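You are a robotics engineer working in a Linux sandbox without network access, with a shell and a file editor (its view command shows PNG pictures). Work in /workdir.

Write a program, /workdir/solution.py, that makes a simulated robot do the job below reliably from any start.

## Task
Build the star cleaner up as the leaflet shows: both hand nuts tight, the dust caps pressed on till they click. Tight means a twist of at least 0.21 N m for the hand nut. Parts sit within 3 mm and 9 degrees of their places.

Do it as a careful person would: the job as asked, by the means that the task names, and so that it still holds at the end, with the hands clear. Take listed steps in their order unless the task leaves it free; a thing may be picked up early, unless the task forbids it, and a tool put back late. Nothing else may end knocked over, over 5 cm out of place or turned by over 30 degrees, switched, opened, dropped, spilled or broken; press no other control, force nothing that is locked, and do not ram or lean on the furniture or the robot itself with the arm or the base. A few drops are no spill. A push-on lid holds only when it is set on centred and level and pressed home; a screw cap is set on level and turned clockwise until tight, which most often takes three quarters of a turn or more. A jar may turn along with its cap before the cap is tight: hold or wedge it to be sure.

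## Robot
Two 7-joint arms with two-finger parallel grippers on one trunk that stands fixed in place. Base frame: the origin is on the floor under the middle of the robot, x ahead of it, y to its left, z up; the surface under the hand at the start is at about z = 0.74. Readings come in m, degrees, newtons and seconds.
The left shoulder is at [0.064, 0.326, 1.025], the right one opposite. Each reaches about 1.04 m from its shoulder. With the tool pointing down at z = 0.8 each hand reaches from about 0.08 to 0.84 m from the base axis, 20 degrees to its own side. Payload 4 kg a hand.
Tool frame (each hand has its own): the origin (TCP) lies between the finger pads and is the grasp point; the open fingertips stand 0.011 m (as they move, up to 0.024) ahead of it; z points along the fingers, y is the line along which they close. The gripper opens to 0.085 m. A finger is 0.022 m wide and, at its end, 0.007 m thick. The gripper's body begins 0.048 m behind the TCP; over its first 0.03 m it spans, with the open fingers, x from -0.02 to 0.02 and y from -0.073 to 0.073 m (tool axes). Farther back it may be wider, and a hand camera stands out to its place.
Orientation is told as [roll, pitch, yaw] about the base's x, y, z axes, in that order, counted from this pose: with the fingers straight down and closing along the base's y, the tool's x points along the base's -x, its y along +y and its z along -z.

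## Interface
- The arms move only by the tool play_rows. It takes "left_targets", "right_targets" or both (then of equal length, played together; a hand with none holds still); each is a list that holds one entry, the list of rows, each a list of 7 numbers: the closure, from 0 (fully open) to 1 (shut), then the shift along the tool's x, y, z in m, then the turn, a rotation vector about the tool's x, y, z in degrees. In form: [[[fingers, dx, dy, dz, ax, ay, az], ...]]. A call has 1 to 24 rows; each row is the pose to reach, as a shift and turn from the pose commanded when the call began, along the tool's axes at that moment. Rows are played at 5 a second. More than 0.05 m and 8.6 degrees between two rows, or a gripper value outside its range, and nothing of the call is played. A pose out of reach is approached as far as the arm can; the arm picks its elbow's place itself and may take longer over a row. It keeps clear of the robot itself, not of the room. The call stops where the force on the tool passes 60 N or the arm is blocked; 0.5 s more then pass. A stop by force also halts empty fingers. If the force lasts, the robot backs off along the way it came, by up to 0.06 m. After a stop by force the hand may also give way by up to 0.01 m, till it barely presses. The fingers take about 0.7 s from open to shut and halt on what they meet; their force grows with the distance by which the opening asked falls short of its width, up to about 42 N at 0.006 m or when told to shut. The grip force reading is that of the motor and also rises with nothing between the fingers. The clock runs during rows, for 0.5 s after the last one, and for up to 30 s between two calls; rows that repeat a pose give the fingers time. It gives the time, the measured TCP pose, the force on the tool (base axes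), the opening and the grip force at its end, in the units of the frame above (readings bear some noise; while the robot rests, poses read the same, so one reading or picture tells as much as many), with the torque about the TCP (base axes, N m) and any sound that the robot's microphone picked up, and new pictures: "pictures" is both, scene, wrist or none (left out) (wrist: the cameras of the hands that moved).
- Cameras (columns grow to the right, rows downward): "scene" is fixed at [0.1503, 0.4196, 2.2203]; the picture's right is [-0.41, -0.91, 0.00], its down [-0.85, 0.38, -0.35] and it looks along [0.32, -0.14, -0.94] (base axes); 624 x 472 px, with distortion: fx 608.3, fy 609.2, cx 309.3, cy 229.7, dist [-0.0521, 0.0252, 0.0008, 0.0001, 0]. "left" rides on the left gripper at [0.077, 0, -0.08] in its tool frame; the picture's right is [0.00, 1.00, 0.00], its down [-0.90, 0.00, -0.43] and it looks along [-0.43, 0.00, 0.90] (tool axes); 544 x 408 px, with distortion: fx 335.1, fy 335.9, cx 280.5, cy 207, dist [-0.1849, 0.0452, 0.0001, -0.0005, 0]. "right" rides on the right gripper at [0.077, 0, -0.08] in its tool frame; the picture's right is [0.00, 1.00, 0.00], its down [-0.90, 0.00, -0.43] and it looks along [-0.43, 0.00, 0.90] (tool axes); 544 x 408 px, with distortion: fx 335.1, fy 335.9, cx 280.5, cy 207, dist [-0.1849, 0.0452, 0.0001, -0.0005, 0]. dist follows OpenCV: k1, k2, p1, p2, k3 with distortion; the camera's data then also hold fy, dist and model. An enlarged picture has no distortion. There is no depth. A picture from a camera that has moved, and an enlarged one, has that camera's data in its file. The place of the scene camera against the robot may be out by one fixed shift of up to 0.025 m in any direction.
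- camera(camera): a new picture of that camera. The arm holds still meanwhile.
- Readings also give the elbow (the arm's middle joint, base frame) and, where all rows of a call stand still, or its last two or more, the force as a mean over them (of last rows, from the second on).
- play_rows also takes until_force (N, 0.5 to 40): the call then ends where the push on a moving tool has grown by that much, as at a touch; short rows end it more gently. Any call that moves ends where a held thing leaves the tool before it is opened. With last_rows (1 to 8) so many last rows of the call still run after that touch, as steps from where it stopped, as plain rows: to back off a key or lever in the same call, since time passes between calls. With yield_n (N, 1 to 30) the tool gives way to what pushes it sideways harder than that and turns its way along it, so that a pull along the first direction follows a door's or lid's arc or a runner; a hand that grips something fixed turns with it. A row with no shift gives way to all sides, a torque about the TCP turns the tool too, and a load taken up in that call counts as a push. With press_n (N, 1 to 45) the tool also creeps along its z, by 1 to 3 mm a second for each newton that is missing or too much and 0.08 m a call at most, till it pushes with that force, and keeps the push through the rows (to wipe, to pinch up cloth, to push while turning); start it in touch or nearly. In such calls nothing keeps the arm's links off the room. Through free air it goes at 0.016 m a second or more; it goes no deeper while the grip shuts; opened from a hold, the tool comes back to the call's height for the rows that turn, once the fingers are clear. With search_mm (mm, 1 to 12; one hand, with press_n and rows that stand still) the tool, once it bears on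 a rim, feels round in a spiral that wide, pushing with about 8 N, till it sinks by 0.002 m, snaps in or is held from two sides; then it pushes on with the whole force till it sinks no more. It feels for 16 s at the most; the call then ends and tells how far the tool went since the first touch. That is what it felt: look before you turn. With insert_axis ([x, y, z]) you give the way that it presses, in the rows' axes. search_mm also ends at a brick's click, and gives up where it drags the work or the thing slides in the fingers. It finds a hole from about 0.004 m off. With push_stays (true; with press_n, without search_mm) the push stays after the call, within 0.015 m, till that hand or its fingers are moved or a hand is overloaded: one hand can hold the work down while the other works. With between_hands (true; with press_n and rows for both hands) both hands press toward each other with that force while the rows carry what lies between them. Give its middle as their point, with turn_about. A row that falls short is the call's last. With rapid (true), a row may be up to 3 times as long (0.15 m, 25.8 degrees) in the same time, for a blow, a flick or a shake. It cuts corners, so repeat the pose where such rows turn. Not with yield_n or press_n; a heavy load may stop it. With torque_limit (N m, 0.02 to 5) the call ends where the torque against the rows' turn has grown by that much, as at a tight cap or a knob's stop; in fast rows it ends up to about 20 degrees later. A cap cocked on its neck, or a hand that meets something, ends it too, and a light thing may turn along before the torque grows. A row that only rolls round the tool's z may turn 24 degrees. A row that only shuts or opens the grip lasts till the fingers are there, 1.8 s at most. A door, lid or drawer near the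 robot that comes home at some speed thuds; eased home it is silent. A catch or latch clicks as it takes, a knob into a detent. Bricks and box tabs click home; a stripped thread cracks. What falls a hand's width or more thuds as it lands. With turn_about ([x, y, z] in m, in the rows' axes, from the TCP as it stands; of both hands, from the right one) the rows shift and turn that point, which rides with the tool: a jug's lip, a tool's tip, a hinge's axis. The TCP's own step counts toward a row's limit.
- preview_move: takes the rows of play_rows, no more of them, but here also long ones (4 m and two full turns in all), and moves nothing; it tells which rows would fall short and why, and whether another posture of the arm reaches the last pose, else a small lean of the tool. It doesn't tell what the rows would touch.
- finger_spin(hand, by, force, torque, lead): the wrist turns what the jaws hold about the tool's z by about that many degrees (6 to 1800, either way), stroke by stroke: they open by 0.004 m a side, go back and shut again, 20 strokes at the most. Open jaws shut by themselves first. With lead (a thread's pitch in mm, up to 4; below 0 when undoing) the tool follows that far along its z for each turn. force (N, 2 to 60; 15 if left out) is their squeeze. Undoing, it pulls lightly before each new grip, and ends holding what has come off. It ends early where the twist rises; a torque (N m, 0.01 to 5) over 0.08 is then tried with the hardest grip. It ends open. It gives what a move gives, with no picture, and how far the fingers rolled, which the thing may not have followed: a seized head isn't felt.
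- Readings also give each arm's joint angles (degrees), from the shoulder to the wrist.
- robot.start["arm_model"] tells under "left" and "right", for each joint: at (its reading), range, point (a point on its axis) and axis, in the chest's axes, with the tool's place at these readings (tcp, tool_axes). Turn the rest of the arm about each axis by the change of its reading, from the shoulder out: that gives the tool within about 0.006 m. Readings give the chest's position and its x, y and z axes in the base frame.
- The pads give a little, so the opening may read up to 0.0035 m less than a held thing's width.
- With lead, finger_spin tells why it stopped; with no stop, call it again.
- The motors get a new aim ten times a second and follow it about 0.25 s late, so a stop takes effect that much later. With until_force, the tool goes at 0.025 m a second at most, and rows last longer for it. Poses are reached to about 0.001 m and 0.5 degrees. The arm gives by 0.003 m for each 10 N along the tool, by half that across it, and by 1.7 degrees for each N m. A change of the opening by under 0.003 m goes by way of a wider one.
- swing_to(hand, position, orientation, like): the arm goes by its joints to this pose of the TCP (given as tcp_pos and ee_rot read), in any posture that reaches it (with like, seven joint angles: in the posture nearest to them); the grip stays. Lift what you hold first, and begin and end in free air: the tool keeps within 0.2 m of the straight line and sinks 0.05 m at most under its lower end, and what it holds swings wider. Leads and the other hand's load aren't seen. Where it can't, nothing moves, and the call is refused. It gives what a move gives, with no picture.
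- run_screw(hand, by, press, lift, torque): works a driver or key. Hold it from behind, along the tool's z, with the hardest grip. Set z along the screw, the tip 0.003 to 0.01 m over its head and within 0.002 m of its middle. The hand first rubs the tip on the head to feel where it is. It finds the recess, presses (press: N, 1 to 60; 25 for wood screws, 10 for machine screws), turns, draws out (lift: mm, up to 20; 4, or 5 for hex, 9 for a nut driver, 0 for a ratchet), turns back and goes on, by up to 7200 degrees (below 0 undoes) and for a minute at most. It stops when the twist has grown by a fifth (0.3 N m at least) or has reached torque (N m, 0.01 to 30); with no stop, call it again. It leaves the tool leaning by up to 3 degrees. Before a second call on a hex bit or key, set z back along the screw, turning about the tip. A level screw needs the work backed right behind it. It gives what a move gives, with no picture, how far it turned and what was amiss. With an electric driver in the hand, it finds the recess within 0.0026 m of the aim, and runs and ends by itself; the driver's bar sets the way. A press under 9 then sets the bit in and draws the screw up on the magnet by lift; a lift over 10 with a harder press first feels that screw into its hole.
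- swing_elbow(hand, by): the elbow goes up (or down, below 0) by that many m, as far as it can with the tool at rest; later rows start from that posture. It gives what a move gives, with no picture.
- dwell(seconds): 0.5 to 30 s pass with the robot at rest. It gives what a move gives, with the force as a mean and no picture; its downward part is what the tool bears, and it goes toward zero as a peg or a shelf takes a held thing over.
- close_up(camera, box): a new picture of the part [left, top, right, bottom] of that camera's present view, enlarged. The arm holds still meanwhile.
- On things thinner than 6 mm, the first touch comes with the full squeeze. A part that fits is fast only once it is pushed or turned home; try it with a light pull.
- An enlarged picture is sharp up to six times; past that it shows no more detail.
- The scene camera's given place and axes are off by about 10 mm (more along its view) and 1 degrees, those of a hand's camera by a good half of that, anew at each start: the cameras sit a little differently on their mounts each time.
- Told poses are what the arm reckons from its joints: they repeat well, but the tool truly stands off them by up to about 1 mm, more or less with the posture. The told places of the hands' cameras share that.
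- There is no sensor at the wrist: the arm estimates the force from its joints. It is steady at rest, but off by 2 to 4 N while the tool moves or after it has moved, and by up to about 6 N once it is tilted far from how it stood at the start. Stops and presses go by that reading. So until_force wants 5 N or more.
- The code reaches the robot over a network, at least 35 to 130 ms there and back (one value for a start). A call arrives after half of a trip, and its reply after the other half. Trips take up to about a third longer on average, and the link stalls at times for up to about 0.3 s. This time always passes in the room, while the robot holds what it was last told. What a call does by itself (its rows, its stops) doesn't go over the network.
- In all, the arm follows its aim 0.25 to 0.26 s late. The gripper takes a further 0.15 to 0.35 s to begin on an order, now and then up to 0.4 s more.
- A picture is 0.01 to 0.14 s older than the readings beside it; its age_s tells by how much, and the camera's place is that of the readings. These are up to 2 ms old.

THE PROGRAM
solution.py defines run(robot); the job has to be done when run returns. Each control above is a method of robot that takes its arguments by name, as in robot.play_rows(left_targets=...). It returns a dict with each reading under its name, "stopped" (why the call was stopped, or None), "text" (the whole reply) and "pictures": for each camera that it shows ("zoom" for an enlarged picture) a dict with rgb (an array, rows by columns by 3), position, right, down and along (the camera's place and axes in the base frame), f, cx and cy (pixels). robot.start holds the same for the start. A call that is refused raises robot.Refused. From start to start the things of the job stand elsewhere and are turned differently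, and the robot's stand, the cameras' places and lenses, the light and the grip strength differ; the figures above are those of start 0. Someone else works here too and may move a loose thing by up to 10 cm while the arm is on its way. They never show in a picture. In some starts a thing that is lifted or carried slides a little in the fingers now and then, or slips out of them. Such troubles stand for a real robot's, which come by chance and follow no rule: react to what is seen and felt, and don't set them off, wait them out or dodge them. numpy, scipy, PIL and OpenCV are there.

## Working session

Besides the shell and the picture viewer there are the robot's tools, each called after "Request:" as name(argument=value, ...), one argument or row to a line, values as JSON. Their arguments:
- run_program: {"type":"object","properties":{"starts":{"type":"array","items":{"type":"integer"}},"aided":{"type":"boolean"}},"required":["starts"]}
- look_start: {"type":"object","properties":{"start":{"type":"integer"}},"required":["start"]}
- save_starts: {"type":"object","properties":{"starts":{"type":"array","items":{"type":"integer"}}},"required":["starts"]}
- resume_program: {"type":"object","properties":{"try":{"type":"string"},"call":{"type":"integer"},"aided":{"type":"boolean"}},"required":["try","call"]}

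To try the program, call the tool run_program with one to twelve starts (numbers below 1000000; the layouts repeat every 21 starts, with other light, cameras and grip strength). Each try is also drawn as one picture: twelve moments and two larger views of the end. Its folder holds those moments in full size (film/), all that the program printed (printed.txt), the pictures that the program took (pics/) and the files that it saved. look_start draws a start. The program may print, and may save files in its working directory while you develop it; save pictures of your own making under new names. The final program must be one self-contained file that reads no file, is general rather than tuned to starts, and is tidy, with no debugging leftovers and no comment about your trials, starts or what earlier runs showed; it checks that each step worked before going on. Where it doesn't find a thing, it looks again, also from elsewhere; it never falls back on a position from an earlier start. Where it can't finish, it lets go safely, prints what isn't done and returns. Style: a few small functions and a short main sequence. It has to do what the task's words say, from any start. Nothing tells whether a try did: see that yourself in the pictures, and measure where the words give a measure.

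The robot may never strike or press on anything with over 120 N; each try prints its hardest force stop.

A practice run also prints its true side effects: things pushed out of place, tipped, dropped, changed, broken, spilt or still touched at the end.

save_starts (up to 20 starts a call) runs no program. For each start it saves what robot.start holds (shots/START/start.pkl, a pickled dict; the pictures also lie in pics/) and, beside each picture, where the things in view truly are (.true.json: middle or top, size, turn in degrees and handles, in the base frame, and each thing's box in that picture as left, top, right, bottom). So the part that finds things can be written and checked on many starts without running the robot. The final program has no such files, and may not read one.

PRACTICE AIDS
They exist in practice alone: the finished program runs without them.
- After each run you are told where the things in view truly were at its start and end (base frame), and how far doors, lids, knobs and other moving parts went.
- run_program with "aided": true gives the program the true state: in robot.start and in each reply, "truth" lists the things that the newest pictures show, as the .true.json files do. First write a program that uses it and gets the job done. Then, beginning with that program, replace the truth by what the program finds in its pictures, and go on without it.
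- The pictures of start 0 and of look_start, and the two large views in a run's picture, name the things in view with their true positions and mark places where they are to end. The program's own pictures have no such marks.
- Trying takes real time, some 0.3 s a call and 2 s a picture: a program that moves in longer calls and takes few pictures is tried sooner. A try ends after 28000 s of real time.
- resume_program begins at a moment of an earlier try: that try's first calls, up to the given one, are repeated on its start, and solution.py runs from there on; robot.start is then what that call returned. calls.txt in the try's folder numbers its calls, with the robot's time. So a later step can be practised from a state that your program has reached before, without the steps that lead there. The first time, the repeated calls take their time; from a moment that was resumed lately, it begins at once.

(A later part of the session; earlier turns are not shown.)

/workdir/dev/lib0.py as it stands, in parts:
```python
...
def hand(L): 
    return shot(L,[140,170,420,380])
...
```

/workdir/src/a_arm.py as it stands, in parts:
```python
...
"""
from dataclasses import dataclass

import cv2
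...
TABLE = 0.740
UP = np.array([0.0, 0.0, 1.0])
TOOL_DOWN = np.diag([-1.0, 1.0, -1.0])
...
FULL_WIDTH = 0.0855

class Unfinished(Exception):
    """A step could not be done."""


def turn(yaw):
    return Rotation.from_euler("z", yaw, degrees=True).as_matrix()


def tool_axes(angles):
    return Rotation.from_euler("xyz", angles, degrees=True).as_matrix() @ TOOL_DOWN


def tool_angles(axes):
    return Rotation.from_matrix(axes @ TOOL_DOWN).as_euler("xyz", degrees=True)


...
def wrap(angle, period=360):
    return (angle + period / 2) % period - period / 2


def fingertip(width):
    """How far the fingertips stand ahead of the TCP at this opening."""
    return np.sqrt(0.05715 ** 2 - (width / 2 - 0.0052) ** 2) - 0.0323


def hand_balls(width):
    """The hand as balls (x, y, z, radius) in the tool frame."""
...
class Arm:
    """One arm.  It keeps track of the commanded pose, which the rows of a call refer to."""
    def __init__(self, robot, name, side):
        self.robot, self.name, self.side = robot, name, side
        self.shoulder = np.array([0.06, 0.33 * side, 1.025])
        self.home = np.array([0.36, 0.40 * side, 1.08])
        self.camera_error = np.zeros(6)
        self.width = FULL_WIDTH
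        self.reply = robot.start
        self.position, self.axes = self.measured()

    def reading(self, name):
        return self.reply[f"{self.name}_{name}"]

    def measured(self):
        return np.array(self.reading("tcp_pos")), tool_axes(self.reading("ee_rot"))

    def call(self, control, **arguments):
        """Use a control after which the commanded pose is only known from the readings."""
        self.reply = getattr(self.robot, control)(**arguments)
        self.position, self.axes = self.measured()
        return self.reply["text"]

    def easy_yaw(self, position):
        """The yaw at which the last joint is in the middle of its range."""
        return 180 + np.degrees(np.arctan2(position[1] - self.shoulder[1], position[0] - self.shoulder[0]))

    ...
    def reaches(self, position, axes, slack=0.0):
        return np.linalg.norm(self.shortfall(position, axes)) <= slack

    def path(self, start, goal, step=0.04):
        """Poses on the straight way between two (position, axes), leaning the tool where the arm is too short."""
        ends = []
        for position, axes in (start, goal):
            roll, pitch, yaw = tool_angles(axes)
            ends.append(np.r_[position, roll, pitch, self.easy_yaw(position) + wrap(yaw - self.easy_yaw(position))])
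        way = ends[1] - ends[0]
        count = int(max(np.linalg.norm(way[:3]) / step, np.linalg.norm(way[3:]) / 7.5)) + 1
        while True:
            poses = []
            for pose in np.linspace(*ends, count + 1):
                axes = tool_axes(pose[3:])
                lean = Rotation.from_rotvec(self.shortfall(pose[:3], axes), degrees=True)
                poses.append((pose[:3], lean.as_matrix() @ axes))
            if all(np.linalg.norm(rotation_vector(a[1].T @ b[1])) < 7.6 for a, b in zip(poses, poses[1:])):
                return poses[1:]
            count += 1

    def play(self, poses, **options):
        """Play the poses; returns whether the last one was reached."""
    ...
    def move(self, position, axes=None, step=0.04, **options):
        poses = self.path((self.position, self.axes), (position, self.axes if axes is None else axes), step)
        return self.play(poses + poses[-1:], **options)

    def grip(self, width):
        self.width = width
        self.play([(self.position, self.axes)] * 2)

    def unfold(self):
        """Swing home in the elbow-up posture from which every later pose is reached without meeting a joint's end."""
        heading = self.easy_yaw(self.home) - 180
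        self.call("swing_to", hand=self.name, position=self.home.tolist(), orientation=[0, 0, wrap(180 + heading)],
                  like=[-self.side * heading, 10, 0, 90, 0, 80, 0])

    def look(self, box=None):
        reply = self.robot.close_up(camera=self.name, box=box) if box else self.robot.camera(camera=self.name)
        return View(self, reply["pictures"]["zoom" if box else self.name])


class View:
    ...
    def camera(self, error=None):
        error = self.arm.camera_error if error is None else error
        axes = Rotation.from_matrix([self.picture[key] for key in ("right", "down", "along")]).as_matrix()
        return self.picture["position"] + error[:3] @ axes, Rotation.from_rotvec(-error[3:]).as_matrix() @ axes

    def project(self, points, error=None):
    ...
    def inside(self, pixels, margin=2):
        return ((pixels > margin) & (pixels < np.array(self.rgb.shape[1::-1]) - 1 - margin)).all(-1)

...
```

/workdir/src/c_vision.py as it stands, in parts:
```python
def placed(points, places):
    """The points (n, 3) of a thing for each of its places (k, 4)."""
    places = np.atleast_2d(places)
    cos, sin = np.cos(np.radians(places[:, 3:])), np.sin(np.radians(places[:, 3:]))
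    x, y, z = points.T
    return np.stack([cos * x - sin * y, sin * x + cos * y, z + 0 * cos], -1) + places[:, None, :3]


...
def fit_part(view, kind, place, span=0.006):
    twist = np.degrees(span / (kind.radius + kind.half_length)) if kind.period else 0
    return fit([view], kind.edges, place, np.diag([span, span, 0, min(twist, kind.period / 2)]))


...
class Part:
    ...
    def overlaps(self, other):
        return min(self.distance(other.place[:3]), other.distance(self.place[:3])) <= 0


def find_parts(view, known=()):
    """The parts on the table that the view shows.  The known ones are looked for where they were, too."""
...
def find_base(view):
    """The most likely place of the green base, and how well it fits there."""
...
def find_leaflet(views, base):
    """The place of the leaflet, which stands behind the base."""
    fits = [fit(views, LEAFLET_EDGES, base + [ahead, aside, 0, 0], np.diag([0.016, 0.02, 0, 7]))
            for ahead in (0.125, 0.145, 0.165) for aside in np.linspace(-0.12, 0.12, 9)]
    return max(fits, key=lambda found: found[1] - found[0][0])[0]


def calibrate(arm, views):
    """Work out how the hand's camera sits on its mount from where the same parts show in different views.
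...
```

```bash
cd /workdir; cat > src/d_bench.py <<'E'


def box_distance(points, half_x, half_y, top):
    return (np.abs(points) - [half_x, half_y, top]).max(-1)


class Bench:
    """What is known of the table: the base, the leaflet, the loose parts and those already mounted."""

    def __init__(self, arms, base, leaflet):
        self.arms, self.base, self.leaflet = arms, base, leaflet
        self.loose, self.mounted = [], []

    def distance(self, points, parts):
        """How far the points are from the base, the leaflet, the wall behind it and these parts."""
        local = (points - self.base[:3]) @ turn(self.base[3])
        distances = [box_distance(local, *size) for size in ((0.058, 0.136, 0.004), (0.05, 0.12, 0.04), (0.01, 0.11, 0.152))]
        distances.append(0.345 - local[..., 0])
        x, y, z = np.moveaxis((points - self.leaflet[:3]) @ turn(self.leaflet[3]), -1, 0)
        depth, half_width, height = LEAFLET_SIZE
        distances.append(np.max([(z * depth - x * height) / np.hypot(depth, height), np.abs(y) - half_width, z - height], 0))
        return np.min(distances + [part.distance(points) for part in parts], 0)

    def others(self, part=None):
        return [other for other in self.loose + self.mounted if other is not part]

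    def clearance(self, position, axes, balls, parts):
        return (self.distance(position + balls[:, :3] @ axes.T, parts) - balls[:, 3]).min()

    def hidden(self, view, points):
        """For each point, whether the base, the leaflet or a finger stands between it and the camera."""
        sights = points + np.linspace(0.01, 0.95, 80)[:, None, None] * (view.camera()[0] - points)
        balls = hand_balls(view.width)
        balls = balls[balls[:, 2] > -0.06]
        gaps = np.linalg.norm(((sights - view.tool[0]) @ view.tool[1])[..., None, :] - balls[:, :3], axis=-1) - balls[:, 3]
        return (self.distance(sights, self.mounted) < -0.002).any(0) | (gaps.min(-1) < 0.003).any(0)

    def update(self, view):
        """Take in what a view shows, and forget the parts that it shows to be gone.  Returns those seen."""
        seen = [part for part in find_parts(view, self.loose) if self.hidden(view, part.outline()).mean() < 0.5]
        for part in list(self.loose):
            in_sight = view.inside(view.project(part.outline()), 8).all() and not self.hidden(view, part.outline()).any()
            if in_sight or any(part.overlaps(other) for other in seen):
                self.loose.remove(part)
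        self.loose += seen
        return seen

    def travel(self, arm, position, axes):
        """Go to a pose in free air, over whatever stands in the way and no higher than that takes."""
        poses = [(arm.position, arm.axes)] + arm.path((arm.position, arm.axes), (position, axes), 0.03)
        balls = hand_balls(arm.width) if arm.grasp is None else arm.grasp.balls(arm.width)
        levels = min(arm.position[2], position[2]) + np.arange(0, 0.4, 0.01)
        points = np.array([[[*at[:2], level] + balls[:, :3] @ tilt.T for level in levels] for at, tilt in poses])
        gaps = np.minimum(self.distance(points, self.others()), points[..., 2] - TABLE - 0.012) - balls[:, 3]
        heights = maximum_filter(levels[np.argmax(gaps.min(-1) > 0.018, 1)], 3)
        heights[[0, -1]] = np.maximum(heights[[0, -1]], [arm.position[2], position[2]])
        index = np.arange(len(poses))
        heights = (heights - 0.035 * np.abs(index[:, None] - index)).max(1)
        yaws = [tool_angles(tilt) for _, tilt in [(arm.position, arm.axes), (position, axes)]]
        corners = [poses[0]] + [(np.r_[at[:2], height], tilt) for (at, tilt), height in zip(poses, heights)] + [(position, axes)]
        way = [pose for leg in zip(corners, corners[1:]) for pose in arm.path(*leg, 0.048)]
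        if not arm.play(way + way[-1:]):
            arm.check_hold()
            raise Setback(f"the {arm.name} arm did not get through: {arm.reply['stopped']}")

    def park(self, arm):
        self.travel(arm, arm.home, tool_axes([0, 0, arm.easy_yaw(arm.home)]))

    def call_on(self, arm):
        """Get the other arm out of the way."""
        for other in self.arms:
            if other is not arm and np.linalg.norm(other.position - other.home) > 0.02:
                self.park(other)
        return arm

    def arm_for(self, position):
        return self.call_on(self.arms[int(position[1] < 0)])

    def overlook(self, x, y):
        arm = self.arm_for((x, y))
        self.travel(arm, *arm.overlook(x, y))
        return arm.look()

    def sweep(self, shift=0.0):
        """Views of the whole work area."""
        spots = [(x + shift, self.base[1] + y + shift) for x, order in ((0.38, 1), (0.70, -1)) for y in (0.36, 0.12, -0.12, -0.36)[::order]]
        return [self.overlook(x, y) for x, y in sorted(spots, key=lambda spot: spot[1] < 0)]

    def look_down(self, arm, place, height, yaw, aside=0.0):
        axes = tool_axes([0, 0, yaw])
        self.travel(arm, np.r_[place[:2], height] + aside * axes[:, 1], axes)
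        return arm.look()

    def learn_camera(self, arm, views):
        """Look at a part from all round, and calibrate the arm's camera with these and the given views."""
        anchors = [part.place for view in views for part in find_parts(view)
                   if arm.reaches(part.place[:3] + 0.2 * UP, TOOL_DOWN) and self.distance(part.place[:3], []) > 0.06]
        for anchor in sorted(anchors, key=lambda place: np.hypot(place[0] - 0.45, place[1] - 0.2 * arm.side))[:9:3]:
            self.call_on(arm)
            views = views + [self.look_down(arm, anchor, height, arm.easy_yaw(anchor) + yaw, aside)
                             for yaw, height, aside in ((-90, 0.95, 0.05), (-90, 0.84, 0), (0, 0.88, -0.05), (0, 0.88, 0.05),
                                                        (90, 0.84, 0), (90, 0.95, -0.05))]
            if calibrate(arm, views):
                return
        raise Unfinished(f"the {arm.name} camera could not be calibrated")

    def learn_uprights(self, arm):
        """Find the base as this arm's own camera and joints see it, from right above the uprights that it serves."""
        uprights = [place for place in (upright(self.base, offset) for offset in (POST, SHAFT, -SHAFT, -POST))
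                    if arm.side == (-1 if place[1] < 0 else 1)]
        views = [self.look_down(self.call_on(arm), place, PIN_TOP + 0.055, arm.mount_yaw) for place in uprights]
        if views:
            views.append(self.look_down(arm, uprights[0] + [0, arm.side * 0.06, 0, 0], PIN_TOP + 0.055, arm.mount_yaw))
            arm.base, quality = fit(views, UPRIGHT_EDGES, self.base, np.diag([0.006, 0.006, 0.003, 1.5]), 4)
            if quality < 0.4:
                raise Unfinished("the shafts and posts could not be made out")


def upright(base, offset):
    return base + np.r_[turn(base[3]) @ [0, offset, 0], 0]


def set_up(arms):
    """Find the base, the leaflet and the parts, and calibrate the cameras."""
    for arm in arms:
        arm.unfold()
    for y in (0.12, -0.12, 0.36, -0.36, 0.6, -0.6):
        arm = arms[int(y < 0)]
        arm.move(*arm.overlook(0.68, y))
        base, quality = find_base(arm.look())
        arm.move(arm.home, tool_axes([0, 0, arm.easy_yaw(arm.home)]))
        if quality > 0.3:
            break
    else:
        raise Unfinished("the base was not found")
    bench = Bench(arms, base, base + [0.13, 0, 0, 0])
    middle = bench.overlook(base[0] - 0.01, base[1])
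    bench.base = find_base(middle)[0]
    views = bench.sweep() + [middle]
    behind = sorted(views, key=lambda view: np.linalg.norm(view.tool[0] - middle.tool[0]))[:3]
    bench.leaflet = find_leaflet(behind, bench.base)
    for arm in arms[::-1]:
        own = [view for view in views if view.arm is arm]
        bench.learn_camera(arm, own or [bench.overlook(0.45, 0.01 * arm.side)])
    bench.base, quality = find_base(middle)
    if quality < 0.7:
        raise Unfinished("the base could not be made out")
    bench.leaflet = find_leaflet(behind, bench.base)
    for view in views:
        bench.update(view)
    for arm in arms:
        bench.learn_uprights(arm)
    return bench
E
cat > src/e_handling.py <<'E'


@dataclass(eq=False)
class Grasp:
    """A way for an arm to take a part."""
    arm: Arm
    part: Part
    twist: float            # the tool's yaw less the part's
    lean: float = 0         # about the line along which the fingers close
    room: float = 0.016     # how much wider than the part the fingers open
    score: float = 0
    shift: tuple = (0, 0, 0)

    def pose(self, place):
        """The tool's pose when the part is at this place."""
        sin, cos, yaw = np.sin(np.radians(self.lean)), np.cos(np.radians(self.lean)), place[3] + self.twist
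        offset = np.add([0.015 * sin, 0, fingertip(self.part.kind.width) * cos + 0.011 * sin + 0.003], self.shift)
        return place[:3] + turn(yaw) @ offset, tool_axes([0, self.lean, yaw])

    def balls(self, width):
        """The hand and the part in it."""
        position, axes = self.pose(self.part.place)
        outline = (self.part.outline() - position) @ axes
        return np.vstack([hand_balls(width), np.c_[outline, np.full(len(outline), 0.002)]])


def grasps(bench, arm, part, may_lean, obstacles=()):
    """The grasps of a part that the arm reaches with the hand clear of everything else, best first."""
    kind, found = part.kind, []
    near = [other for other in bench.others(part) + list(obstacles) if other.distance(part.place[:3]) < 0.15]
    for twist in np.arange(kind.grip_yaw, 360, kind.period or 15) if arm.serves(part.place) else ():
        unease = abs(wrap(part.place[3] + twist - arm.easy_yaw(part.place)))
        options = (Grasp(arm, part, twist, lean) for lean in range(0, 43 if may_lean else 1, 3) if unease < 130)
        options = (grasp for grasp in options if arm.reaches(*grasp.pose(part.place), 4 * (may_lean and kind is BAR)))
        for grasp in islice(options, 3):
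            for room in (0.016, 0.008):
                clearance = bench.clearance(*grasp.pose(part.place), hand_balls(kind.width + room), near)
                if clearance > 0.0015:
                    score = min(clearance, 0.012) + room / 2 - grasp.lean / 4000 - unease / 40000
                    found.append(replace(grasp, room=room, score=score))
    return sorted(found, key=lambda grasp: -grasp.score)


def look_again(bench, arm, part, position, axes):
    """Look at a part from above this pose of the hand; returns it as it lies now."""
    bench.call_on(arm)
    bench.travel(arm, position + 0.08 * UP, axes)
    view = arm.look()
    for fresh in bench.update(view):
        if fresh.kind is part.kind and np.linalg.norm(fresh.place[:2] - part.place[:2]) < 0.02:
            fresh.place = fit_part(view, fresh.kind, fresh.place, 0.002)[0]
            return fresh
    bench.loose = [other for other in bench.loose if other is not part]
    raise Setback(f"the {part.kind.name} is not where it was")


def pick(bench, planned, may_lean):
    arm, kind = planned.arm, planned.part.kind
    arm.width = kind.width + planned.room
    part = look_again(bench, arm, planned.part, *planned.pose(planned.part.place))
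    options = grasps(bench, arm, part, may_lean)
    if not options:
        raise Setback(f"there is no room to take the {kind.name}")
    yaw = planned.part.place[3] + planned.twist
    grasp = max(options, key=lambda option: option.score - abs(wrap(part.place[3] + option.twist - yaw)) / 20000)
    position, axes = grasp.pose(part.place)
    arm.width = kind.width + grasp.room
    bench.travel(arm, position + 0.04 * UP, axes)
    arrived = arm.move(position, axes, 0.005, until_force=8)
    if arrived:
        arm.grip(0)
    if not arrived or not -0.003 < arm.reading("opening") - kind.width < (0.012 if grasp.lean else 0.003):
        arm.grip(kind.width + grasp.room)
        arm.move(position + 0.05 * UP, axes)
        raise Setback(f"the fingers did not close on the {kind.name}")
    bench.loose.remove(part)
    arm.grasp = grasp
    arm.move(position + 0.035 * UP, axes, 0.012)
    arm.check_hold()
    return grasp


def free_place(bench, grasp, user, obstacles=()):
    """The nearest free place where the held part can be set down, and be taken again by the user with an upright hand."""
    arm, kind = grasp.arm, grasp.part.kind
    spots = np.stack(np.meshgrid(np.arange(0.32, 0.8, 0.02), bench.base[1] + np.arange(-0.46, 0.47, 0.02), TABLE), -1).reshape(-1, 3)
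    others = bench.others() + list(obstacles)
    for room in (0.035, 0.02, 0.01):
        roomy = spots[(bench.distance(spots, others) > kind.radius + room) & (np.linalg.norm(spots - user.shoulder, axis=1) < 0.76)]
        for spot in sorted(roomy, key=lambda spot: np.linalg.norm(spot - arm.position)):
            for yaw in arm.easy_yaw(spot) - grasp.twist + np.array([0, 30, -30, 60, -60, 90]):
                part = Part(kind, np.r_[spot, yaw])
                pose = grasp.pose(part.place)
                if (arm.serves(spot) and arm.reaches(pose[0] + 0.04 * UP, pose[1]) and part.outline()[:, 0].min() > 0.27
                        and bench.distance(part.outline(), others).min() > room
                        and bench.clearance(*pose, hand_balls(kind.width + grasp.room), others) > 0.008
                        and grasps(bench, user, part, False, obstacles)):
                    return part
    raise Unfinished(f"there is no free place for the {kind.name}")


def let_go(arm, rise):
    grasp, arm.grasp = arm.grasp, None
    arm.grip(arm.reading("opening") + min(grasp.room, 0.012))
    arm.move(arm.position + rise * UP, step=0.02)


def put_down(bench, arm, user, obstacles=()):
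    part = free_place(bench, arm.grasp, user, obstacles)
    position, axes = arm.grasp.pose(part.place)
    bench.travel(arm, position + 0.035 * UP, axes)
    arm.check_hold()
    arm.move(position + 0.0005 * UP, axes, 0.005, until_force=8)
    let_go(arm, 0.05)
    bench.loose.append(part)


def rake_pose(arm, bar):
    """Where the open fingers stand behind a far bar, and the way along which they pull it."""
    yaw = arm.easy_yaw(bar.place) + wrap(bar.place[3] + 90 - arm.easy_yaw(bar.place), 180)
    way = turn(yaw)[:, 0]
    for lean in range(10, 46, 3):
        sin, cos, tip = np.sin(np.radians(lean)), np.cos(np.radians(lean)), fingertip(FULL_WIDTH)
        position = bar.place[:3] - way * (0.036 + 0.011 * cos - tip * sin) + (tip * cos + 0.011 * sin + 0.003) * UP
        if arm.reaches(position, tool_axes([0, lean, yaw]), 1):
            break
    return position, tool_axes([0, lean, yaw]), way


def rake(bench, bar):
    """Draw a bar that lies too far off for a grasp nearer, with the open fingers."""
    arm = bench.arm_for(bar.place)
    arm.width = FULL_WIDTH
    position, axes, _ = rake_pose(arm, bar)
    bar = look_again(bench, arm, bar, position, axes)
    position, axes, way = rake_pose(arm, bar)
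    for length in np.arange(0.02, 0.25, 0.01):
        moved = Part(BAR, bar.place + np.r_[way * length, 0])
        if bench.distance(moved.outline(), []).min() < 0.01 or grasps(bench, arm, moved, False):
            break
    if bench.clearance(position, axes, hand_balls(FULL_WIDTH), bench.others(bar)) < 0.002:
        raise Unfinished("the bridge bar is out of reach")
    bench.travel(arm, position + 0.04 * UP, axes)
    if arm.move(position, axes, 0.005, until_force=8):
        arm.move(position + way * (length + 0.024), axes, 0.005, until_force=15)
        bar.place = moved.place
    arm.move(arm.position + 0.05 * UP - 0.004 * way)


def bring_near(bench, parts, user, obstacles=()):
    """Move one of the parts toward a place where the user can take it with an upright hand."""
    options = [grasp for part in parts for arm in bench.arms for grasp in grasps(bench, arm, part, True)[:1]]
    if not options and parts[0].kind is BAR:
        return rake(bench, parts[0])
    if not options:
        blockers = [other for other in bench.loose if any(other is not part and other.distance(part.place[:3]) < 0.08 for part in parts)]
        options = [grasp for part in blockers for arm in bench.arms for grasp in grasps(bench, arm, part, True)[:1]]
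        obstacles = [*obstacles, *(Part(ORANGE, part.place) for part in parts)]
    if not options:
        raise Unfinished(f"no {parts[0].kind.name} is within reach")
    grasp = pick(bench, max(options, key=lambda grasp: grasp.score + 0.002 * (grasp.arm is user)), True)
    put_down(bench, grasp.arm, user if grasp.lean < 14 else grasp.arm, obstacles)


def fetch(bench, arm, kind):
    """Get a part of this kind into the arm's hand, with the hand upright."""
    for shift in (0, 0.04, -0.04):
        if not any(part.kind is kind for part in bench.loose):
            for view in bench.sweep(shift):
                bench.update(view)
    for _ in range(5):
        parts = [part for part in bench.loose if part.kind is kind]
        if not parts:
            raise Unfinished(f"no {kind.name} was found")
        options = [grasp for part in parts for grasp in grasps(bench, arm, part, False)[:1]]
        if options:
            return pick(bench, max(options, key=lambda grasp: grasp.score - np.linalg.norm(grasp.part.place[:3] - arm.shoulder) / -100), False)
        bring_near(bench, parts, arm)
    raise Setback(f"no {kind.name} could be brought within reach")
E
cat > src/f_job.py <<'E'


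NUT_TORQUE = 0.5
LOWEST_TCP = PIN_TOP - 0.046        # below this the gripper's body would meet the pin
SEARCH = [(0, 0, 0), (0.8, 0, 0), (-0.8, 0, 0), (0, 0.8, 0), (0, -0.8, 0), (0, 0, 4), (0, 0, -4),
          (1.6, 0, 0), (-1.6, 0, 0), (0, 1.6, 0), (0, -1.6, 0)]


def plan():
    """The leaflet's steps: the kind of part, its upright's offset to the left of the base's middle, and its height."""
    pairs = [((ORANGE, SHAFT), (RING, -SHAFT)), ((BLUE, -SHAFT), (RING, SHAFT))] * 3
    stacks = [(kind, offset, DECK + level * RING.height) for level, pair in enumerate(pairs) for kind, offset in pair]
    return stacks + [(BAR, 0, SHOULDER)] + [(kind, side * offset, SHOULDER + BAR.height)
                                            for kind, offset in ((NUT, POST), (CAP, SHAFT)) for side in (1, -1)]


def seat(base, kind, offset, height):
    return Part(kind, upright(base, offset) + [0, 0, height - TABLE, 90])


def check_grasp(arm):
    """See how the part sits in the fingers, and allow for it."""
    grasp, kind = arm.grasp, arm.grasp.part.kind
    view = arm.look()
    position, axes = view.tool
    yaw = tool_angles(axes)[2]
    expected = np.r_[0, 0, 0, yaw - grasp.twist]
    expected[:3] = position - grasp.pose(expected)[0]
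    edges = kind.edges[np.abs((placed(kind.edges[:, :3], expected)[0] - position) @ axes[:, 1]) < kind.width / 2 + 0.002]
    spans = [np.r_[0.005 * axes[:, 0], 0], np.r_[0.002 * axes[:, 1], 0], [0, 0, 0.005, 0],
             [0, 0, 0, np.degrees(0.003 / (kind.radius + kind.half_length)) * bool(kind.period)]]
    place, quality = fit([view], edges, expected, spans, 4)
    print("inhand", kind.name, np.round(1000 * (place - expected)[:3] @ turn(yaw), 2), round((place - expected)[3], 2), round(quality, 2))
    return place - expected, quality


def insert(arm, goal, depth):
    """Lower the held part onto its upright till its foot is at this height, feeling for the way where it catches."""
    for dx, dy, twist in SEARCH:
        place = goal + [dx / 1000, dy / 1000, 0, twist]
        position, axes = arm.grasp.pose(np.r_[place[:2], depth, place[3]])
        arm.move(np.r_[position[:2], arm.position[2]], axes)
        arm.move(position - 0.0005 * UP, axes, 0.004, until_force=7)
        arm.check_hold()
        print("insert", (dx, dy, twist), np.round(1000 * (arm.measured()[0] - position), 1), arm.reading("contact_force"), arm.reply["stopped"])
        if arm.position[2] < position[2] + 0.002:
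            return
        arm.move(arm.position + 0.005 * UP)
    raise Setback(f"the {arm.grasp.part.kind.name} does not go on")


def height_on(bench, arm, goal):
    """The height of the part's foot on its upright, or None if it is not to be seen there."""
    view = bench.look_down(arm, goal.place, PIN_TOP + 0.055, arm.mount_yaw)
    spans = np.diag([0.001, 0.001, 0.004, 6 * (goal.kind in (ORANGE, BLUE)) + 22 * (goal.kind is NUT)])
    place, quality = fit([view], goal.kind.edges, goal.place, spans, 3)
    print("seated", goal.kind.name, np.round(1000 * (place - goal.place)[:3], 1), round((place - goal.place)[3], 1), round(quality, 2))
    return place[2]


def tighten(bench, arm, goal):
    grasp, foot = arm.grasp, arm.position[2] - arm.grasp.pose(goal.place)[0][2] + goal.place[2]
    arm.grasp, stops = None, 0
    for _ in range(8):
        text = arm.call("finger_spin", hand=arm.name, by=1080, lead=1.25, torque=NUT_TORQUE)
        arm.width = arm.reading("opening")
        print("spin", [line for line in text.split("\n") if not line.startswith(("left", "right", "chest"))], arm.position, arm.reading("ee_rot"), arm.reading("joint angles"))
        rolled = float(re.search(r"rolled: (\S+)", text)[1])
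        foot = max(goal.place[2], foot - rolled / 360 * 0.00125)
        stops = stops + 1 if "twist" in text else 0
        if stops == 2:
            return arm.move(arm.position + 0.04 * UP)
        arm.move(grasp.pose(np.r_[goal.place[:2], foot + 0.002, 0])[0], tool_axes([0, 0, tool_angles(arm.axes)[2]]))
    raise Unfinished("a hand nut does not get tight")


def press_home(arm, goal):
    for force in (7, 8, 10, 14, 20):
        arm.move(arm.grasp.pose(goal - [0, 0, 0.006, 0])[0], step=0.003, until_force=force)
        print("press", force, np.round(1000 * (arm.measured()[0] - arm.grasp.pose(goal)[0]), 1), [line for line in arm.reply["text"].split("\n") if not line.startswith(("left", "right", "chest"))])
        if "snap" in arm.reply["text"]:
            return
    raise Setback("the dust cap did not click")


def mount(bench, arm, goal):
    kind, grasp = goal.kind, fetch(bench, arm, goal.kind)
    place = goal.place + [0, 0, 0, wrap(arm.mount_yaw - grasp.twist - goal.place[3]) * (kind not in (ORANGE, BLUE, BAR))]
    place[3] += round(wrap(arm.mount_yaw - grasp.twist - place[3]) / (kind.period or 360)) * kind.period
    bench.travel(arm, *grasp.pose(np.r_[place[:2], PIN_TOP + 0.006, place[3]]))
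    arm.check_hold()
    check_grasp(arm)
    lowest = LOWEST_TCP - grasp.pose(place)[0][2] + place[2]
    insert(arm, place, place[2] + {NUT: 0.008, CAP: 0.003}.get(kind, 0.0005) if place[2] > lowest else lowest)
    if kind is NUT:
        tighten(bench, arm, goal)
    else:
        if kind is CAP:
            press_home(arm, place)
        let_go(arm, PIN_TOP + 0.04 - arm.position[2])
    bench.mounted.append(goal)
    height_on(bench, arm, goal)


def make_room(bench, steps):
    """Move the parts away that the finished work would shut in."""
    finished = [seat(bench.base, *step) for step in steps]
    for _ in range(12):
        shut_in = [part for part in bench.loose if bench.distance(part.place[:3], []) < 0.1 and part.kind is not BAR
                   and not any(grasp.score > 0.002 for arm in bench.arms for grasp in grasps(bench, arm, part, True, finished))]
        if not shut_in:
            return
        user = bench.arms[int(bench.base[1] < 0)]
        try:
            bring_near(bench, shut_in, user, finished)
        except Setback as setback:
            recover(bench, setback)


def recover(bench, setback):
    print("setback:", setback)
    for arm in bench.arms:
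        if arm.grasp:
            put_down(bench, arm, arm)


def run(robot):
    arms = [Arm(robot, "left", 1), Arm(robot, "right", -1)]
    bench = set_up(arms)
    steps = plan()
    make_room(bench, steps)
    for step in steps:
        arm = arms[int(upright(bench.base, step[1])[1] < 0)]
        for _ in range(6):
            try:
                mount(bench, arm, seat(arm.base, *step))
                break
            except Setback as setback:
                recover(bench, setback)
        else:
            raise Unfinished("too many setbacks")
    for arm in arms:
        bench.park(arm)
E
python3 - <<'E'
p='/workdir/src/a_arm.py'; s=open(p).read()
s=s.replace('''from dataclasses import dataclass
''','''import re
from dataclasses import dataclass, replace
from itertools import islice
''')
s=s.replace('''class Unfinished(Exception):
    """A step could not be done."""
''','''class Setback(Exception):
    """Something went wrong that is worth another try."""


class Unfinished(Exception):
    """A step cannot be done."""
''')
s=s.replace('''0.40 * side, 1.08])
        self.camera_error = np.zeros(6)
''','''0.44 * side, 1.08])
        self.mount_yaw = 180 - 90 * side        # over the base, the fingers close across the row of uprights
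        self.camera_error = np.zeros(6)
        self.base = self.grasp = None
''')
s=s.replace('''    def path(self''','''    def serves(self, position):
        """Whether the hand keeps clear of the other, parked one there."""
        return position[1] * self.side > -0.22

    def overlook(self, x, y):
        """The pose in which the camera looks straight down on this spot from high up."""
        axes = tool_axes([0, 25, self.easy_yaw((x, y))])
        return np.array([x, y, 1.15]) - axes @ [0.077, 0, -0.08], axes

    def path(self''')
s=s.replace('''    def unfold(self):''','''    def check_hold(self):
        if self.grasp and (self.reading("opening") < self.grasp.part.kind.width - 0.005 or "left the tool" in self.reply["text"]):
            name, self.grasp = self.grasp.part.kind.name, None
            raise Setback(f"the {name} slipped out of the fingers")

    def unfold(self):''')
open(p,'w').write(s)
p='/workdir/src/d_bench.py'; s=open(p).read()
s=s.replace("        yaws = [tool_angles(tilt) for _, tilt in [(arm.position, arm.axes), (position, axes)]]\n","")
open(p,'w').write(s)
E
cat > dev/rec.py <<'E'


import builtins, copy, pickle, time, traceback
SHOTS, LOG, ARMS = [], open('log.txt', 'w'), []
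np.set_printoptions(precision=4, suppress=True, linewidth=200)
def now(): return max([a.reply['t'] for a in ARMS] or [0])
def print(*a):
    builtins.print('%6.1f' % now(), *a, file=LOG, flush=True)
def _brief(x):
    if isinstance(x, Arm): return x.name
    if isinstance(x, Kind): return x.name
    if isinstance(x, Part): return '%s%s' % (x.kind.name, np.round(x.place, 4).tolist())
    if isinstance(x, Grasp): return 'G(%s %s yaw %.0f lean %.0f room %.3f sc %.4f)' % (x.arm.name, _brief(x.part), (x.twist + x.part.place[3]) % 360, x.lean, x.room, x.score)
    if isinstance(x, Bench): return ''
    if isinstance(x, (list, tuple)): return '[%d]' % len(x)
    return str(x)
def _trace(name):
    f = globals()[name]
    def g(*a, **k):
        print('>', name, *map(_brief, a))
        r = f(*a, **k)
        if r is not None: print('<', name, _brief(r))
        return r
    globals()[name] = g
for _n in ('pick', 'free_place', 'rake', 'mount', 'calibrate'): _trace(_n)
_init, _look, _play, _set_up, _run = Arm.__init__, Arm.look, Arm.play, set_up, run
def _i(self, *a): _init(self, *a); ARMS.append(self)
def _rec(self, box=None):
    v = _look(self, box)
    who = [f.name for f in traceback.extract_stack()[-5:-1]]
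    g = self.grasp
    SHOTS.append(0)
    pickle.dump(dict(arm=self.name, picture=v.picture, tool=v.tool, width=v.width, error=self.camera_error.copy(), t=self.reply['t'], box=box, who=who, base=self.base,
                     grasp=g and (g.part.kind.name, g.twist, g.lean, g.shift)), open('view%03d.pkl' % (len(SHOTS) - 1), 'wb'))
    print('  view', len(SHOTS) - 1, who[-1], self.name, np.round(v.tool[0], 3), np.round(tool_angles(v.tool[1])), self.reading('joint angles'))
    return v
def _p(self, poses, **o):
    ok = _play(self, poses, **o)
    extra = [l for l in self.reply['text'].split('\n') if l and not l.startswith(('left', 'right', 'chest', 't:'))]
    if not ok or extra: print('  play', self.name, ok, o, extra, 'aim', poses[-1][0], 'at', self.position, self.reading('contact_force'), self.reading('opening'), self.reading('joint angles'))
    return ok
def set_up(arms):
    b = _set_up(arms)
    print('base', b.base, 'leaflet', b.leaflet, [(a.base, a.camera_error) for a in arms])
    print(len(b.loose), [_brief(p) + ' %.2f' % p.quality for p in sorted(b.loose, key=lambda p: p.kind.name)])
    return b
def run(robot):
    t = time.process_time()
    try: _run(robot)
    except Exception:
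        print(traceback.format_exc()); builtins.print(traceback.format_exc()[-300:])
    print('cpu', time.process_time() - t)
Arm.__init__, Arm.look, Arm.play = _i, _rec, _p
E
cat src/*.py dev/rec.py > solution.py; python3 -c "import ast;ast.parse(open('solution.py').read())"
```

```text
(no output)
```

Request:
run_program(
  starts=[1],
)

```text
start 1: the program ran to its end; ended at 813 s after 389 calls; force stops 0; side effects: none; picture: runs/015_start1/film.png
truly, at the start (base frame, m): orange star wheel middle [0.442, 0.197, 0.747], turned -92.0 degrees; spacer ring middle [0.553, 0.089, 0.747], turned -42.0 degrees; blue star wheel middle [0.421, -0.107, 0.747], turned -66.0 degrees; spacer ring middle [0.787, -0.047, 0.747], turned -108.0 degrees; orange star wheel middle [0.608, 0.192, 0.747], turned -51.0 degrees; spacer ring middle [0.518, -0.075, 0.747], turned -161.0 degrees; blue star wheel middle [0.571, -0.226, 0.747], turned -56.0 degrees; spacer ring middle [0.573, 0.028, 0.747], turned 55.0 degrees; orange star wheel middle [0.636, 0.327, 0.747], turned 67.0 degrees; spacer ring middle [0.409, 0.04, 0.747], turned -34.0 degrees; blue star wheel middle [0.7, -0.307, 0.747], turned -11.0 degrees; spacer ring middle [0.453, -0.274, 0.747], turned 53.0 degrees; bridge bar middle [0.882, 0.324, 0.746], turned 109.0 degrees; hand nut middle [0.768, -0.168, 0.749], turned -58.0 degrees; dust cap middle [0.792, -0.346, 0.749], turned 20.0 degrees; hand nut middle [0.519, -0.367, 0.749], turned -99.0 degrees
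truly, at the end (base frame, m): orange star wheel middle [0.674, 0.013, 0.843], turned -150.0 degrees; blue star wheel middle [0.674, -0.053, 0.857], turned -30.0 degrees; spacer ring middle [0.674, 0.013, 0.857], turned -52.0 degrees; orange star wheel middle [0.674, 0.013, 0.815], turned -150.0 degrees; blue star wheel middle [0.674, -0.053, 0.829], turned 31.0 degrees; orange star wheel middle [0.674, 0.013, 0.787], turned -30.0 degrees; blue star wheel middle [0.674, -0.053, 0.801], turned 90.0 degrees; bridge bar middle [0.882, 0.324, 0.746], turned 109.0 degrees; hand nut middle [0.768, -0.168, 0.749], turned -58.0 degrees; dust cap middle [0.792, -0.346, 0.749], turned 20.0 degrees; hand nut middle [0.519, -0.367, 0.749], turned -99.0 degrees; dust cap middle [0.66, -0.389, 0.749], turned -17.0 degrees; leaflet middle [0.928, -0.02, 0.873], turned -90.0 degrees
Traceback (most recent call last):
  File "solution.py", line 984, in run
    try: _run(robot)
         ~~~~^^^^^^^
  File "solution.py", line 933, in run
    raise Unfinished("too many setbacks")
<run_path>.Unfinished: too many setbacks
```

```bash
cd /workdir; grep -v "  view" runs/015_start1/log.txt | cut -c1-260 | head -130
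```

```text
  84.1 > calibrate right [11]
  84.1 < calibrate True
 124.2 > calibrate left [10]
 124.2 < calibrate True
 173.3 base [ 0.6728 -0.0182  0.74    0.0926] leaflet [ 0.832  -0.0115  0.74    0.0926] [(array([ 0.6726, -0.0222,  0.7398, -0.1991]), array([-0.0001, -0.0025, -0.007 ,  0.0058,  0.0146, -0.0045])), (array([ 0.6733, -0.0183,  0.7401, -0.0463]), array([-0.0058,
 173.3 17 ['blue star wheel[0.42, -0.1063, 0.74, -5.3318] 0.94', 'blue star wheel[0.5698, -0.2243, 0.74, 4.1578] 0.92', 'blue star wheel[0.6991, -0.3062, 0.74, -11.1312] 0.89', 'bridge bar[0.8823, 0.3202, 0.74, -71.1998] 0.83', 'dust cap[0.7909, -0.344, 0.74, 
 173.3 > mount  left orange star wheel[0.6728, 0.0108, 0.7798, 89.8009]
 173.3 > pick  G(left orange star wheel[0.6336, 0.3304, 0.74, 6.7481] yaw 187 lean 0 room 0.016 sc 0.0198) False
 191.7 < pick G(left orange star wheel[0.6355, 0.3248, 0.74, 6.4087] yaw 186 lean 0 room 0.016 sc 0.0198)
 195.5 inhand orange star wheel [-0.14  0.63 -1.57] 0.0 0.92
 201.8 insert (0, 0, 0) [ 0.2  0.4 -0.6] [1.0, 1.4, 0.6] None
 206.3 seated orange star wheel [-0.2  0.3 -0.8] 0.2 0.9
 206.3 > mount  right spacer ring[0.6733, -0.0513, 0.7801, 89.9537]
 206.3 > pick  G(right spacer ring[0.5513, 0.0909, 0.74, 0.0] yaw 225 lean 0 room 0.016 sc 0.0199) False
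 226.6 < pick G(right spacer ring[0.5518, 0.0897, 0.74, 0.0] yaw 225 lean 0 room 0.016 sc 0.0199)
 229.4 inhand spacer ring [-1.39 -1.06  0.19] 0.0 0.89
 233.5   play right False {'until_force': 7} ["stopped in row 12 (right hand): the force on the tool changed by as much as was asked; the commanded pose now lies on the row's line, as far along as the tool got"] aim [ 0.6733 -0.0513  0.8455] at [ 0.6742 -0.051
 233.5 insert (0, 0, 0) [ 0.9  0.1 43.8] [0.0, -2.5, 1.2] stopped in row 12 (right hand): the force on the tool changed by as much as was asked; the commanded pose now lies on the row's line, as far along as the tool got
 238.8 insert (0.8, 0, 0) [-0.1 -0.5 -0.6] [1.3, -2.9, 2.1] None
 243.3 seated spacer ring [0.4 1.1 3.1] 0.0 0.78
 243.3 > mount  right blue star wheel[0.6733, -0.0513, 0.7941, 89.9537]
 243.3 > pick  G(right blue star wheel[0.6991, -0.3062, 0.74, -11.1312] yaw 169 lean 0 room 0.016 sc 0.0197) False
 256.4 < pick G(right blue star wheel[0.699, -0.3062, 0.74, -11.2152] yaw 169 lean 0 room 0.016 sc 0.0197)
 260.4 inhand blue star wheel [ 0.56 -0.74 -0.98] 0.28 0.96
 266.6 insert (0, 0, 0) [ 0.6 -0.3 -0.9] [1.6, -0.4, 0.3] None
 271.1 seated blue star wheel [-0.4 -0.4  0.8] 0.2 0.86
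 271.1 > mount  left spacer ring[0.6728, 0.0108, 0.7938, 89.8009]
 271.1 > pick  G(left spacer ring[0.5168, -0.0734, 0.74, 0.0] yaw 135 lean 0 room 0.016 sc 0.0199) False
 291.5 < pick G(left spacer ring[0.5168, -0.0769, 0.74, 0.0] yaw 135 lean 0 room 0.016 sc 0.0199)
 294.3 inhand spacer ring [-1.3   0.46  0.24] 0.0 0.8
 300.7 insert (0, 0, 0) [ 0.  -0.1 -0.3] [3.0, -0.1, 1.9] None
 305.4 seated spacer ring [ 0.4 -1.2  3.3] 0.0 0.79
 305.4 > mount  left orange star wheel[0.6728, 0.0108, 0.8078, 89.8009]
 305.4 > pick  G(left orange star wheel[0.6063, 0.189, 0.74, 8.4382] yaw 188 lean 0 room 0.016 sc 0.0194) False
 317.9 < pick G(left orange star wheel[0.6071, 0.1897, 0.74, 8.4382] yaw 188 lean 0 room 0.016 sc 0.0194)
 321.9 inhand orange star wheel [-0.05  0.44 -1.2 ] -0.07 0.96
 328.2 insert (0, 0, 0) [ 0.4  0.2 -1.1] [0.8, 0.9, 0.7] None
 332.7 seated orange star wheel [-0.1 -0.4  0.6] 0.2 0.84
 332.7 > mount  right spacer ring[0.6733, -0.0513, 0.8081, 89.9537]
 332.7 > pick  G(right spacer ring[0.4074, 0.039, 0.74, 0.0] yaw 225 lean 0 room 0.016 sc 0.0200) False
 352.5 < pick G(right spacer ring[0.4071, 0.0415, 0.74, 0.0] yaw 225 lean 0 room 0.016 sc 0.0200)
 355.9 inhand spacer ring [-1.06 -1.22  0.23] 0.0 0.95
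 362.5 insert (0, 0, 0) [ 0.4 -0.6  0. ] [2.1, -2.8, 1.1] None
 367.0 seated spacer ring [-0.2  1.4  1.6] 0.0 0.8
 367.0 > mount  right blue star wheel[0.6733, -0.0513, 0.8221, 89.9537]
 367.0 > pick  G(right blue star wheel[0.5699, -0.2245, 0.74, 4.4] yaw 184 lean 0 room 0.016 sc 0.0198) False
 379.2 < pick G(right blue star wheel[0.57, -0.2247, 0.74, 4.1321] yaw 184 lean 0 room 0.016 sc 0.0198)
 382.8 inhand blue star wheel [ 0.74 -0.72 -0.93] 0.17 0.96
 389.3 insert (0, 0, 0) [ 0.4 -0.4  0.6] [4.1, -2.9, 2.1] None
 394.3 seated blue star wheel [ 0.1 -0.4 -0.7] 0.8 0.87
 394.3 > mount  left spacer ring[0.6728, 0.0108, 0.8218, 89.8009]
 394.3 > pick  G(left spacer ring[0.5713, 0.0246, 0.74, 0.0] yaw 30 lean 0 room 0.016 sc 0.0170) False
 416.4 setback: the fingers did not close on the spacer ring
 416.4 > mount  left spacer ring[0.6728, 0.0108, 0.8218, 89.8009]
 416.4 > pick  G(left spacer ring[0.5722, 0.0257, 0.74, 0.0] yaw 30 lean 0 room 0.016 sc 0.0170) False
 417.7 setback: the spacer ring is not where it was
 417.7 > mount  left spacer ring[0.6728, 0.0108, 0.8218, 89.8009]
 417.7 > pick  G(left spacer ring[0.507, 0.0013, 0.74, 0.0] yaw 150 lean 0 room 0.016 sc 0.0198) False
 430.2 < pick G(left spacer ring[0.5068, 0.0009, 0.74, 0.0] yaw 150 lean 0 room 0.016 sc 0.0198)
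 433.0 inhand spacer ring [-0.51  0.63 -0.6 ] 0.0 0.81
 439.5 insert (0, 0, 0) [0.  0.1 0.5] [0.2, 0.3, 3.0] None
 444.0 seated spacer ring [-0.8 -1.   3. ] 0.0 0.82
 444.0 > mount  left orange star wheel[0.6728, 0.0108, 0.8358, 89.8009]
 444.0 > pick  G(left orange star wheel[0.4422, 0.1947, 0.74, 27.5984] yaw 148 lean 0 room 0.016 sc 0.0197) False
 456.0 < pick G(left orange star wheel[0.442, 0.1945, 0.74, 27.5984] yaw 148 lean 0 room 0.016 sc 0.0197)
 459.5 inhand orange star wheel [-0.    0.59 -0.37] 0.1 0.96
 465.3 insert (0, 0, 0) [-0.1  0.5 -0.4] [1.4, 1.9, 2.2] None
 469.8 seated orange star wheel [-0.5  0.7 -1.8] 0.2 0.83
 469.8 > mount  right spacer ring[0.6733, -0.0513, 0.8361, 89.9537]
 469.8 > pick  G(right spacer ring[0.4516, -0.2733, 0.74, 0.0] yaw 195 lean 0 room 0.016 sc 0.0198) False
 489.2 < pick G(right spacer ring[0.4521, -0.2729, 0.74, 0.0] yaw 195 lean 0 room 0.016 sc 0.0198)
 492.8 inhand spacer ring [-1.85 -1.11  0.46] 0.0 0.95
 497.8 insert (0, 0, 0) [ 0.4 -1.1 -0.2] [-0.1, -3.3, 2.2] None
 501.9 seated spacer ring [-0.5  1.4  2.3] 0.0 0.82
 501.9 > mount  right blue star wheel[0.6733, -0.0513, 0.8501, 89.9537]
 501.9 > pick  G(right blue star wheel[0.4189, -0.1094, 0.74, -6.4103] yaw 234 lean 0 room 0.016 sc 0.0194) False
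 513.6 < pick G(right blue star wheel[0.4195, -0.1062, 0.74, -5.9951] yaw 234 lean 0 room 0.016 sc 0.0194)
 516.8 inhand blue star wheel [ 0.23 -0.94 -0.6 ] 0.14 0.94
 521.9 insert (0, 0, 0) [ 0.5 -0.3  0.3] [3.2, -1.8, 2.5] None
 526.0 seated blue star wheel [-0.5 -0.8 -1.3] 0.3 0.88
 526.0 > mount  left spacer ring[0.6728, 0.0108, 0.8498, 89.8009]
 526.0 > pick  G(right spacer ring[0.7866, -0.0451, 0.74, 0.0] yaw 225 lean 12 room 0.016 sc 0.0117) True
 537.4 < pick G(right spacer ring[0.7861, -0.0458, 0.74, 0.0] yaw 225 lean 12 room 0.016 sc 0.0109)
 537.4 > free_place  G(right spacer ring[0.7861, -0.0458, 0.74, 0.0] yaw 225 lean 12 room 0.016 sc 0.0109) left [0]
 537.4 < free_place spacer ring[0.56, -0.0382, 0.74, 15.2717]
 545.5 > pick  G(left spacer ring[0.56, -0.0382, 0.74, 15.2717] yaw 45 lean 0 room 0.016 sc 0.0175) False
 564.9 < pick G(left spacer ring[0.5595, -0.04, 0.74, 15.2717] yaw 45 lean 0 room 0.016 sc 0.0175)
 567.2 inhand spacer ring [-0.32  0.59  0.74] 0.0 0.78
 571.5 insert (0, 0, 0) [-0.3 -0.1 -0.6] [1.8, 2.3, 2.7] None
 575.7 seated spacer ring [-0.8 -0.8  1.1] 0.0 0.9
 575.7 > mount  right bridge bar[0.6733, -0.0183, 0.8661, 89.9537]
 575.7 > rake  bridge bar[0.8823, 0.3202, 0.74, -71.1998]
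 580.9 setback: the bridge bar is not where it was
 580.9 > mount  right bridge bar[0.6733, -0.0183, 0.8661, 89.9537]
 612.8 > rake  bridge bar[0.8821, 0.32, 0.74, -71.1998]
 627.0 setback: the bridge bar is not where it was
 627.0 > mount  right bridge bar[0.6733, -0.0183, 0.8661, 89.9537]
 658.9 > rake  bridge bar[0.8819, 0.32, 0.74, -71.1085]
 673.3 setback: the bridge bar is not where it was
 673.3 > mount  right bridge bar[0.6733, -0.0183, 0.8661, 89.9537]
 705.2 > rake  bridge bar[0.8819, 0.3207, 0.74, -71.1468]
 719.8 setback: the bridge bar is not where it was
 719.8 > mount  right bridge bar[0.6733, -0.0183, 0.8661, 89.9537]
 751.5 > rake  bridge bar[0.8819, 0.32, 0.74, -71.1085]
 766.2 setback: the bridge bar is not where it was
 766.2 > mount  right bridge bar[0.6733, -0.0183, 0.8661, 89.9537]
 797.9 > rake  bridge bar[0.8819, 0.32, 0.74, -71.1998]
 812.6 setback: the bridge bar is not where it was
 812.6 Traceback (most recent call last):
  File "solution.py", line 984, in run
    try: _run(robot)
         ~~~~^^^^^^^
  File "solution.py", line 933, in run
    raise Unfinished("too many setbacks")
<run_path>.Unfinished: too many setbacks

 812.6 cpu 96.54352810500001
```

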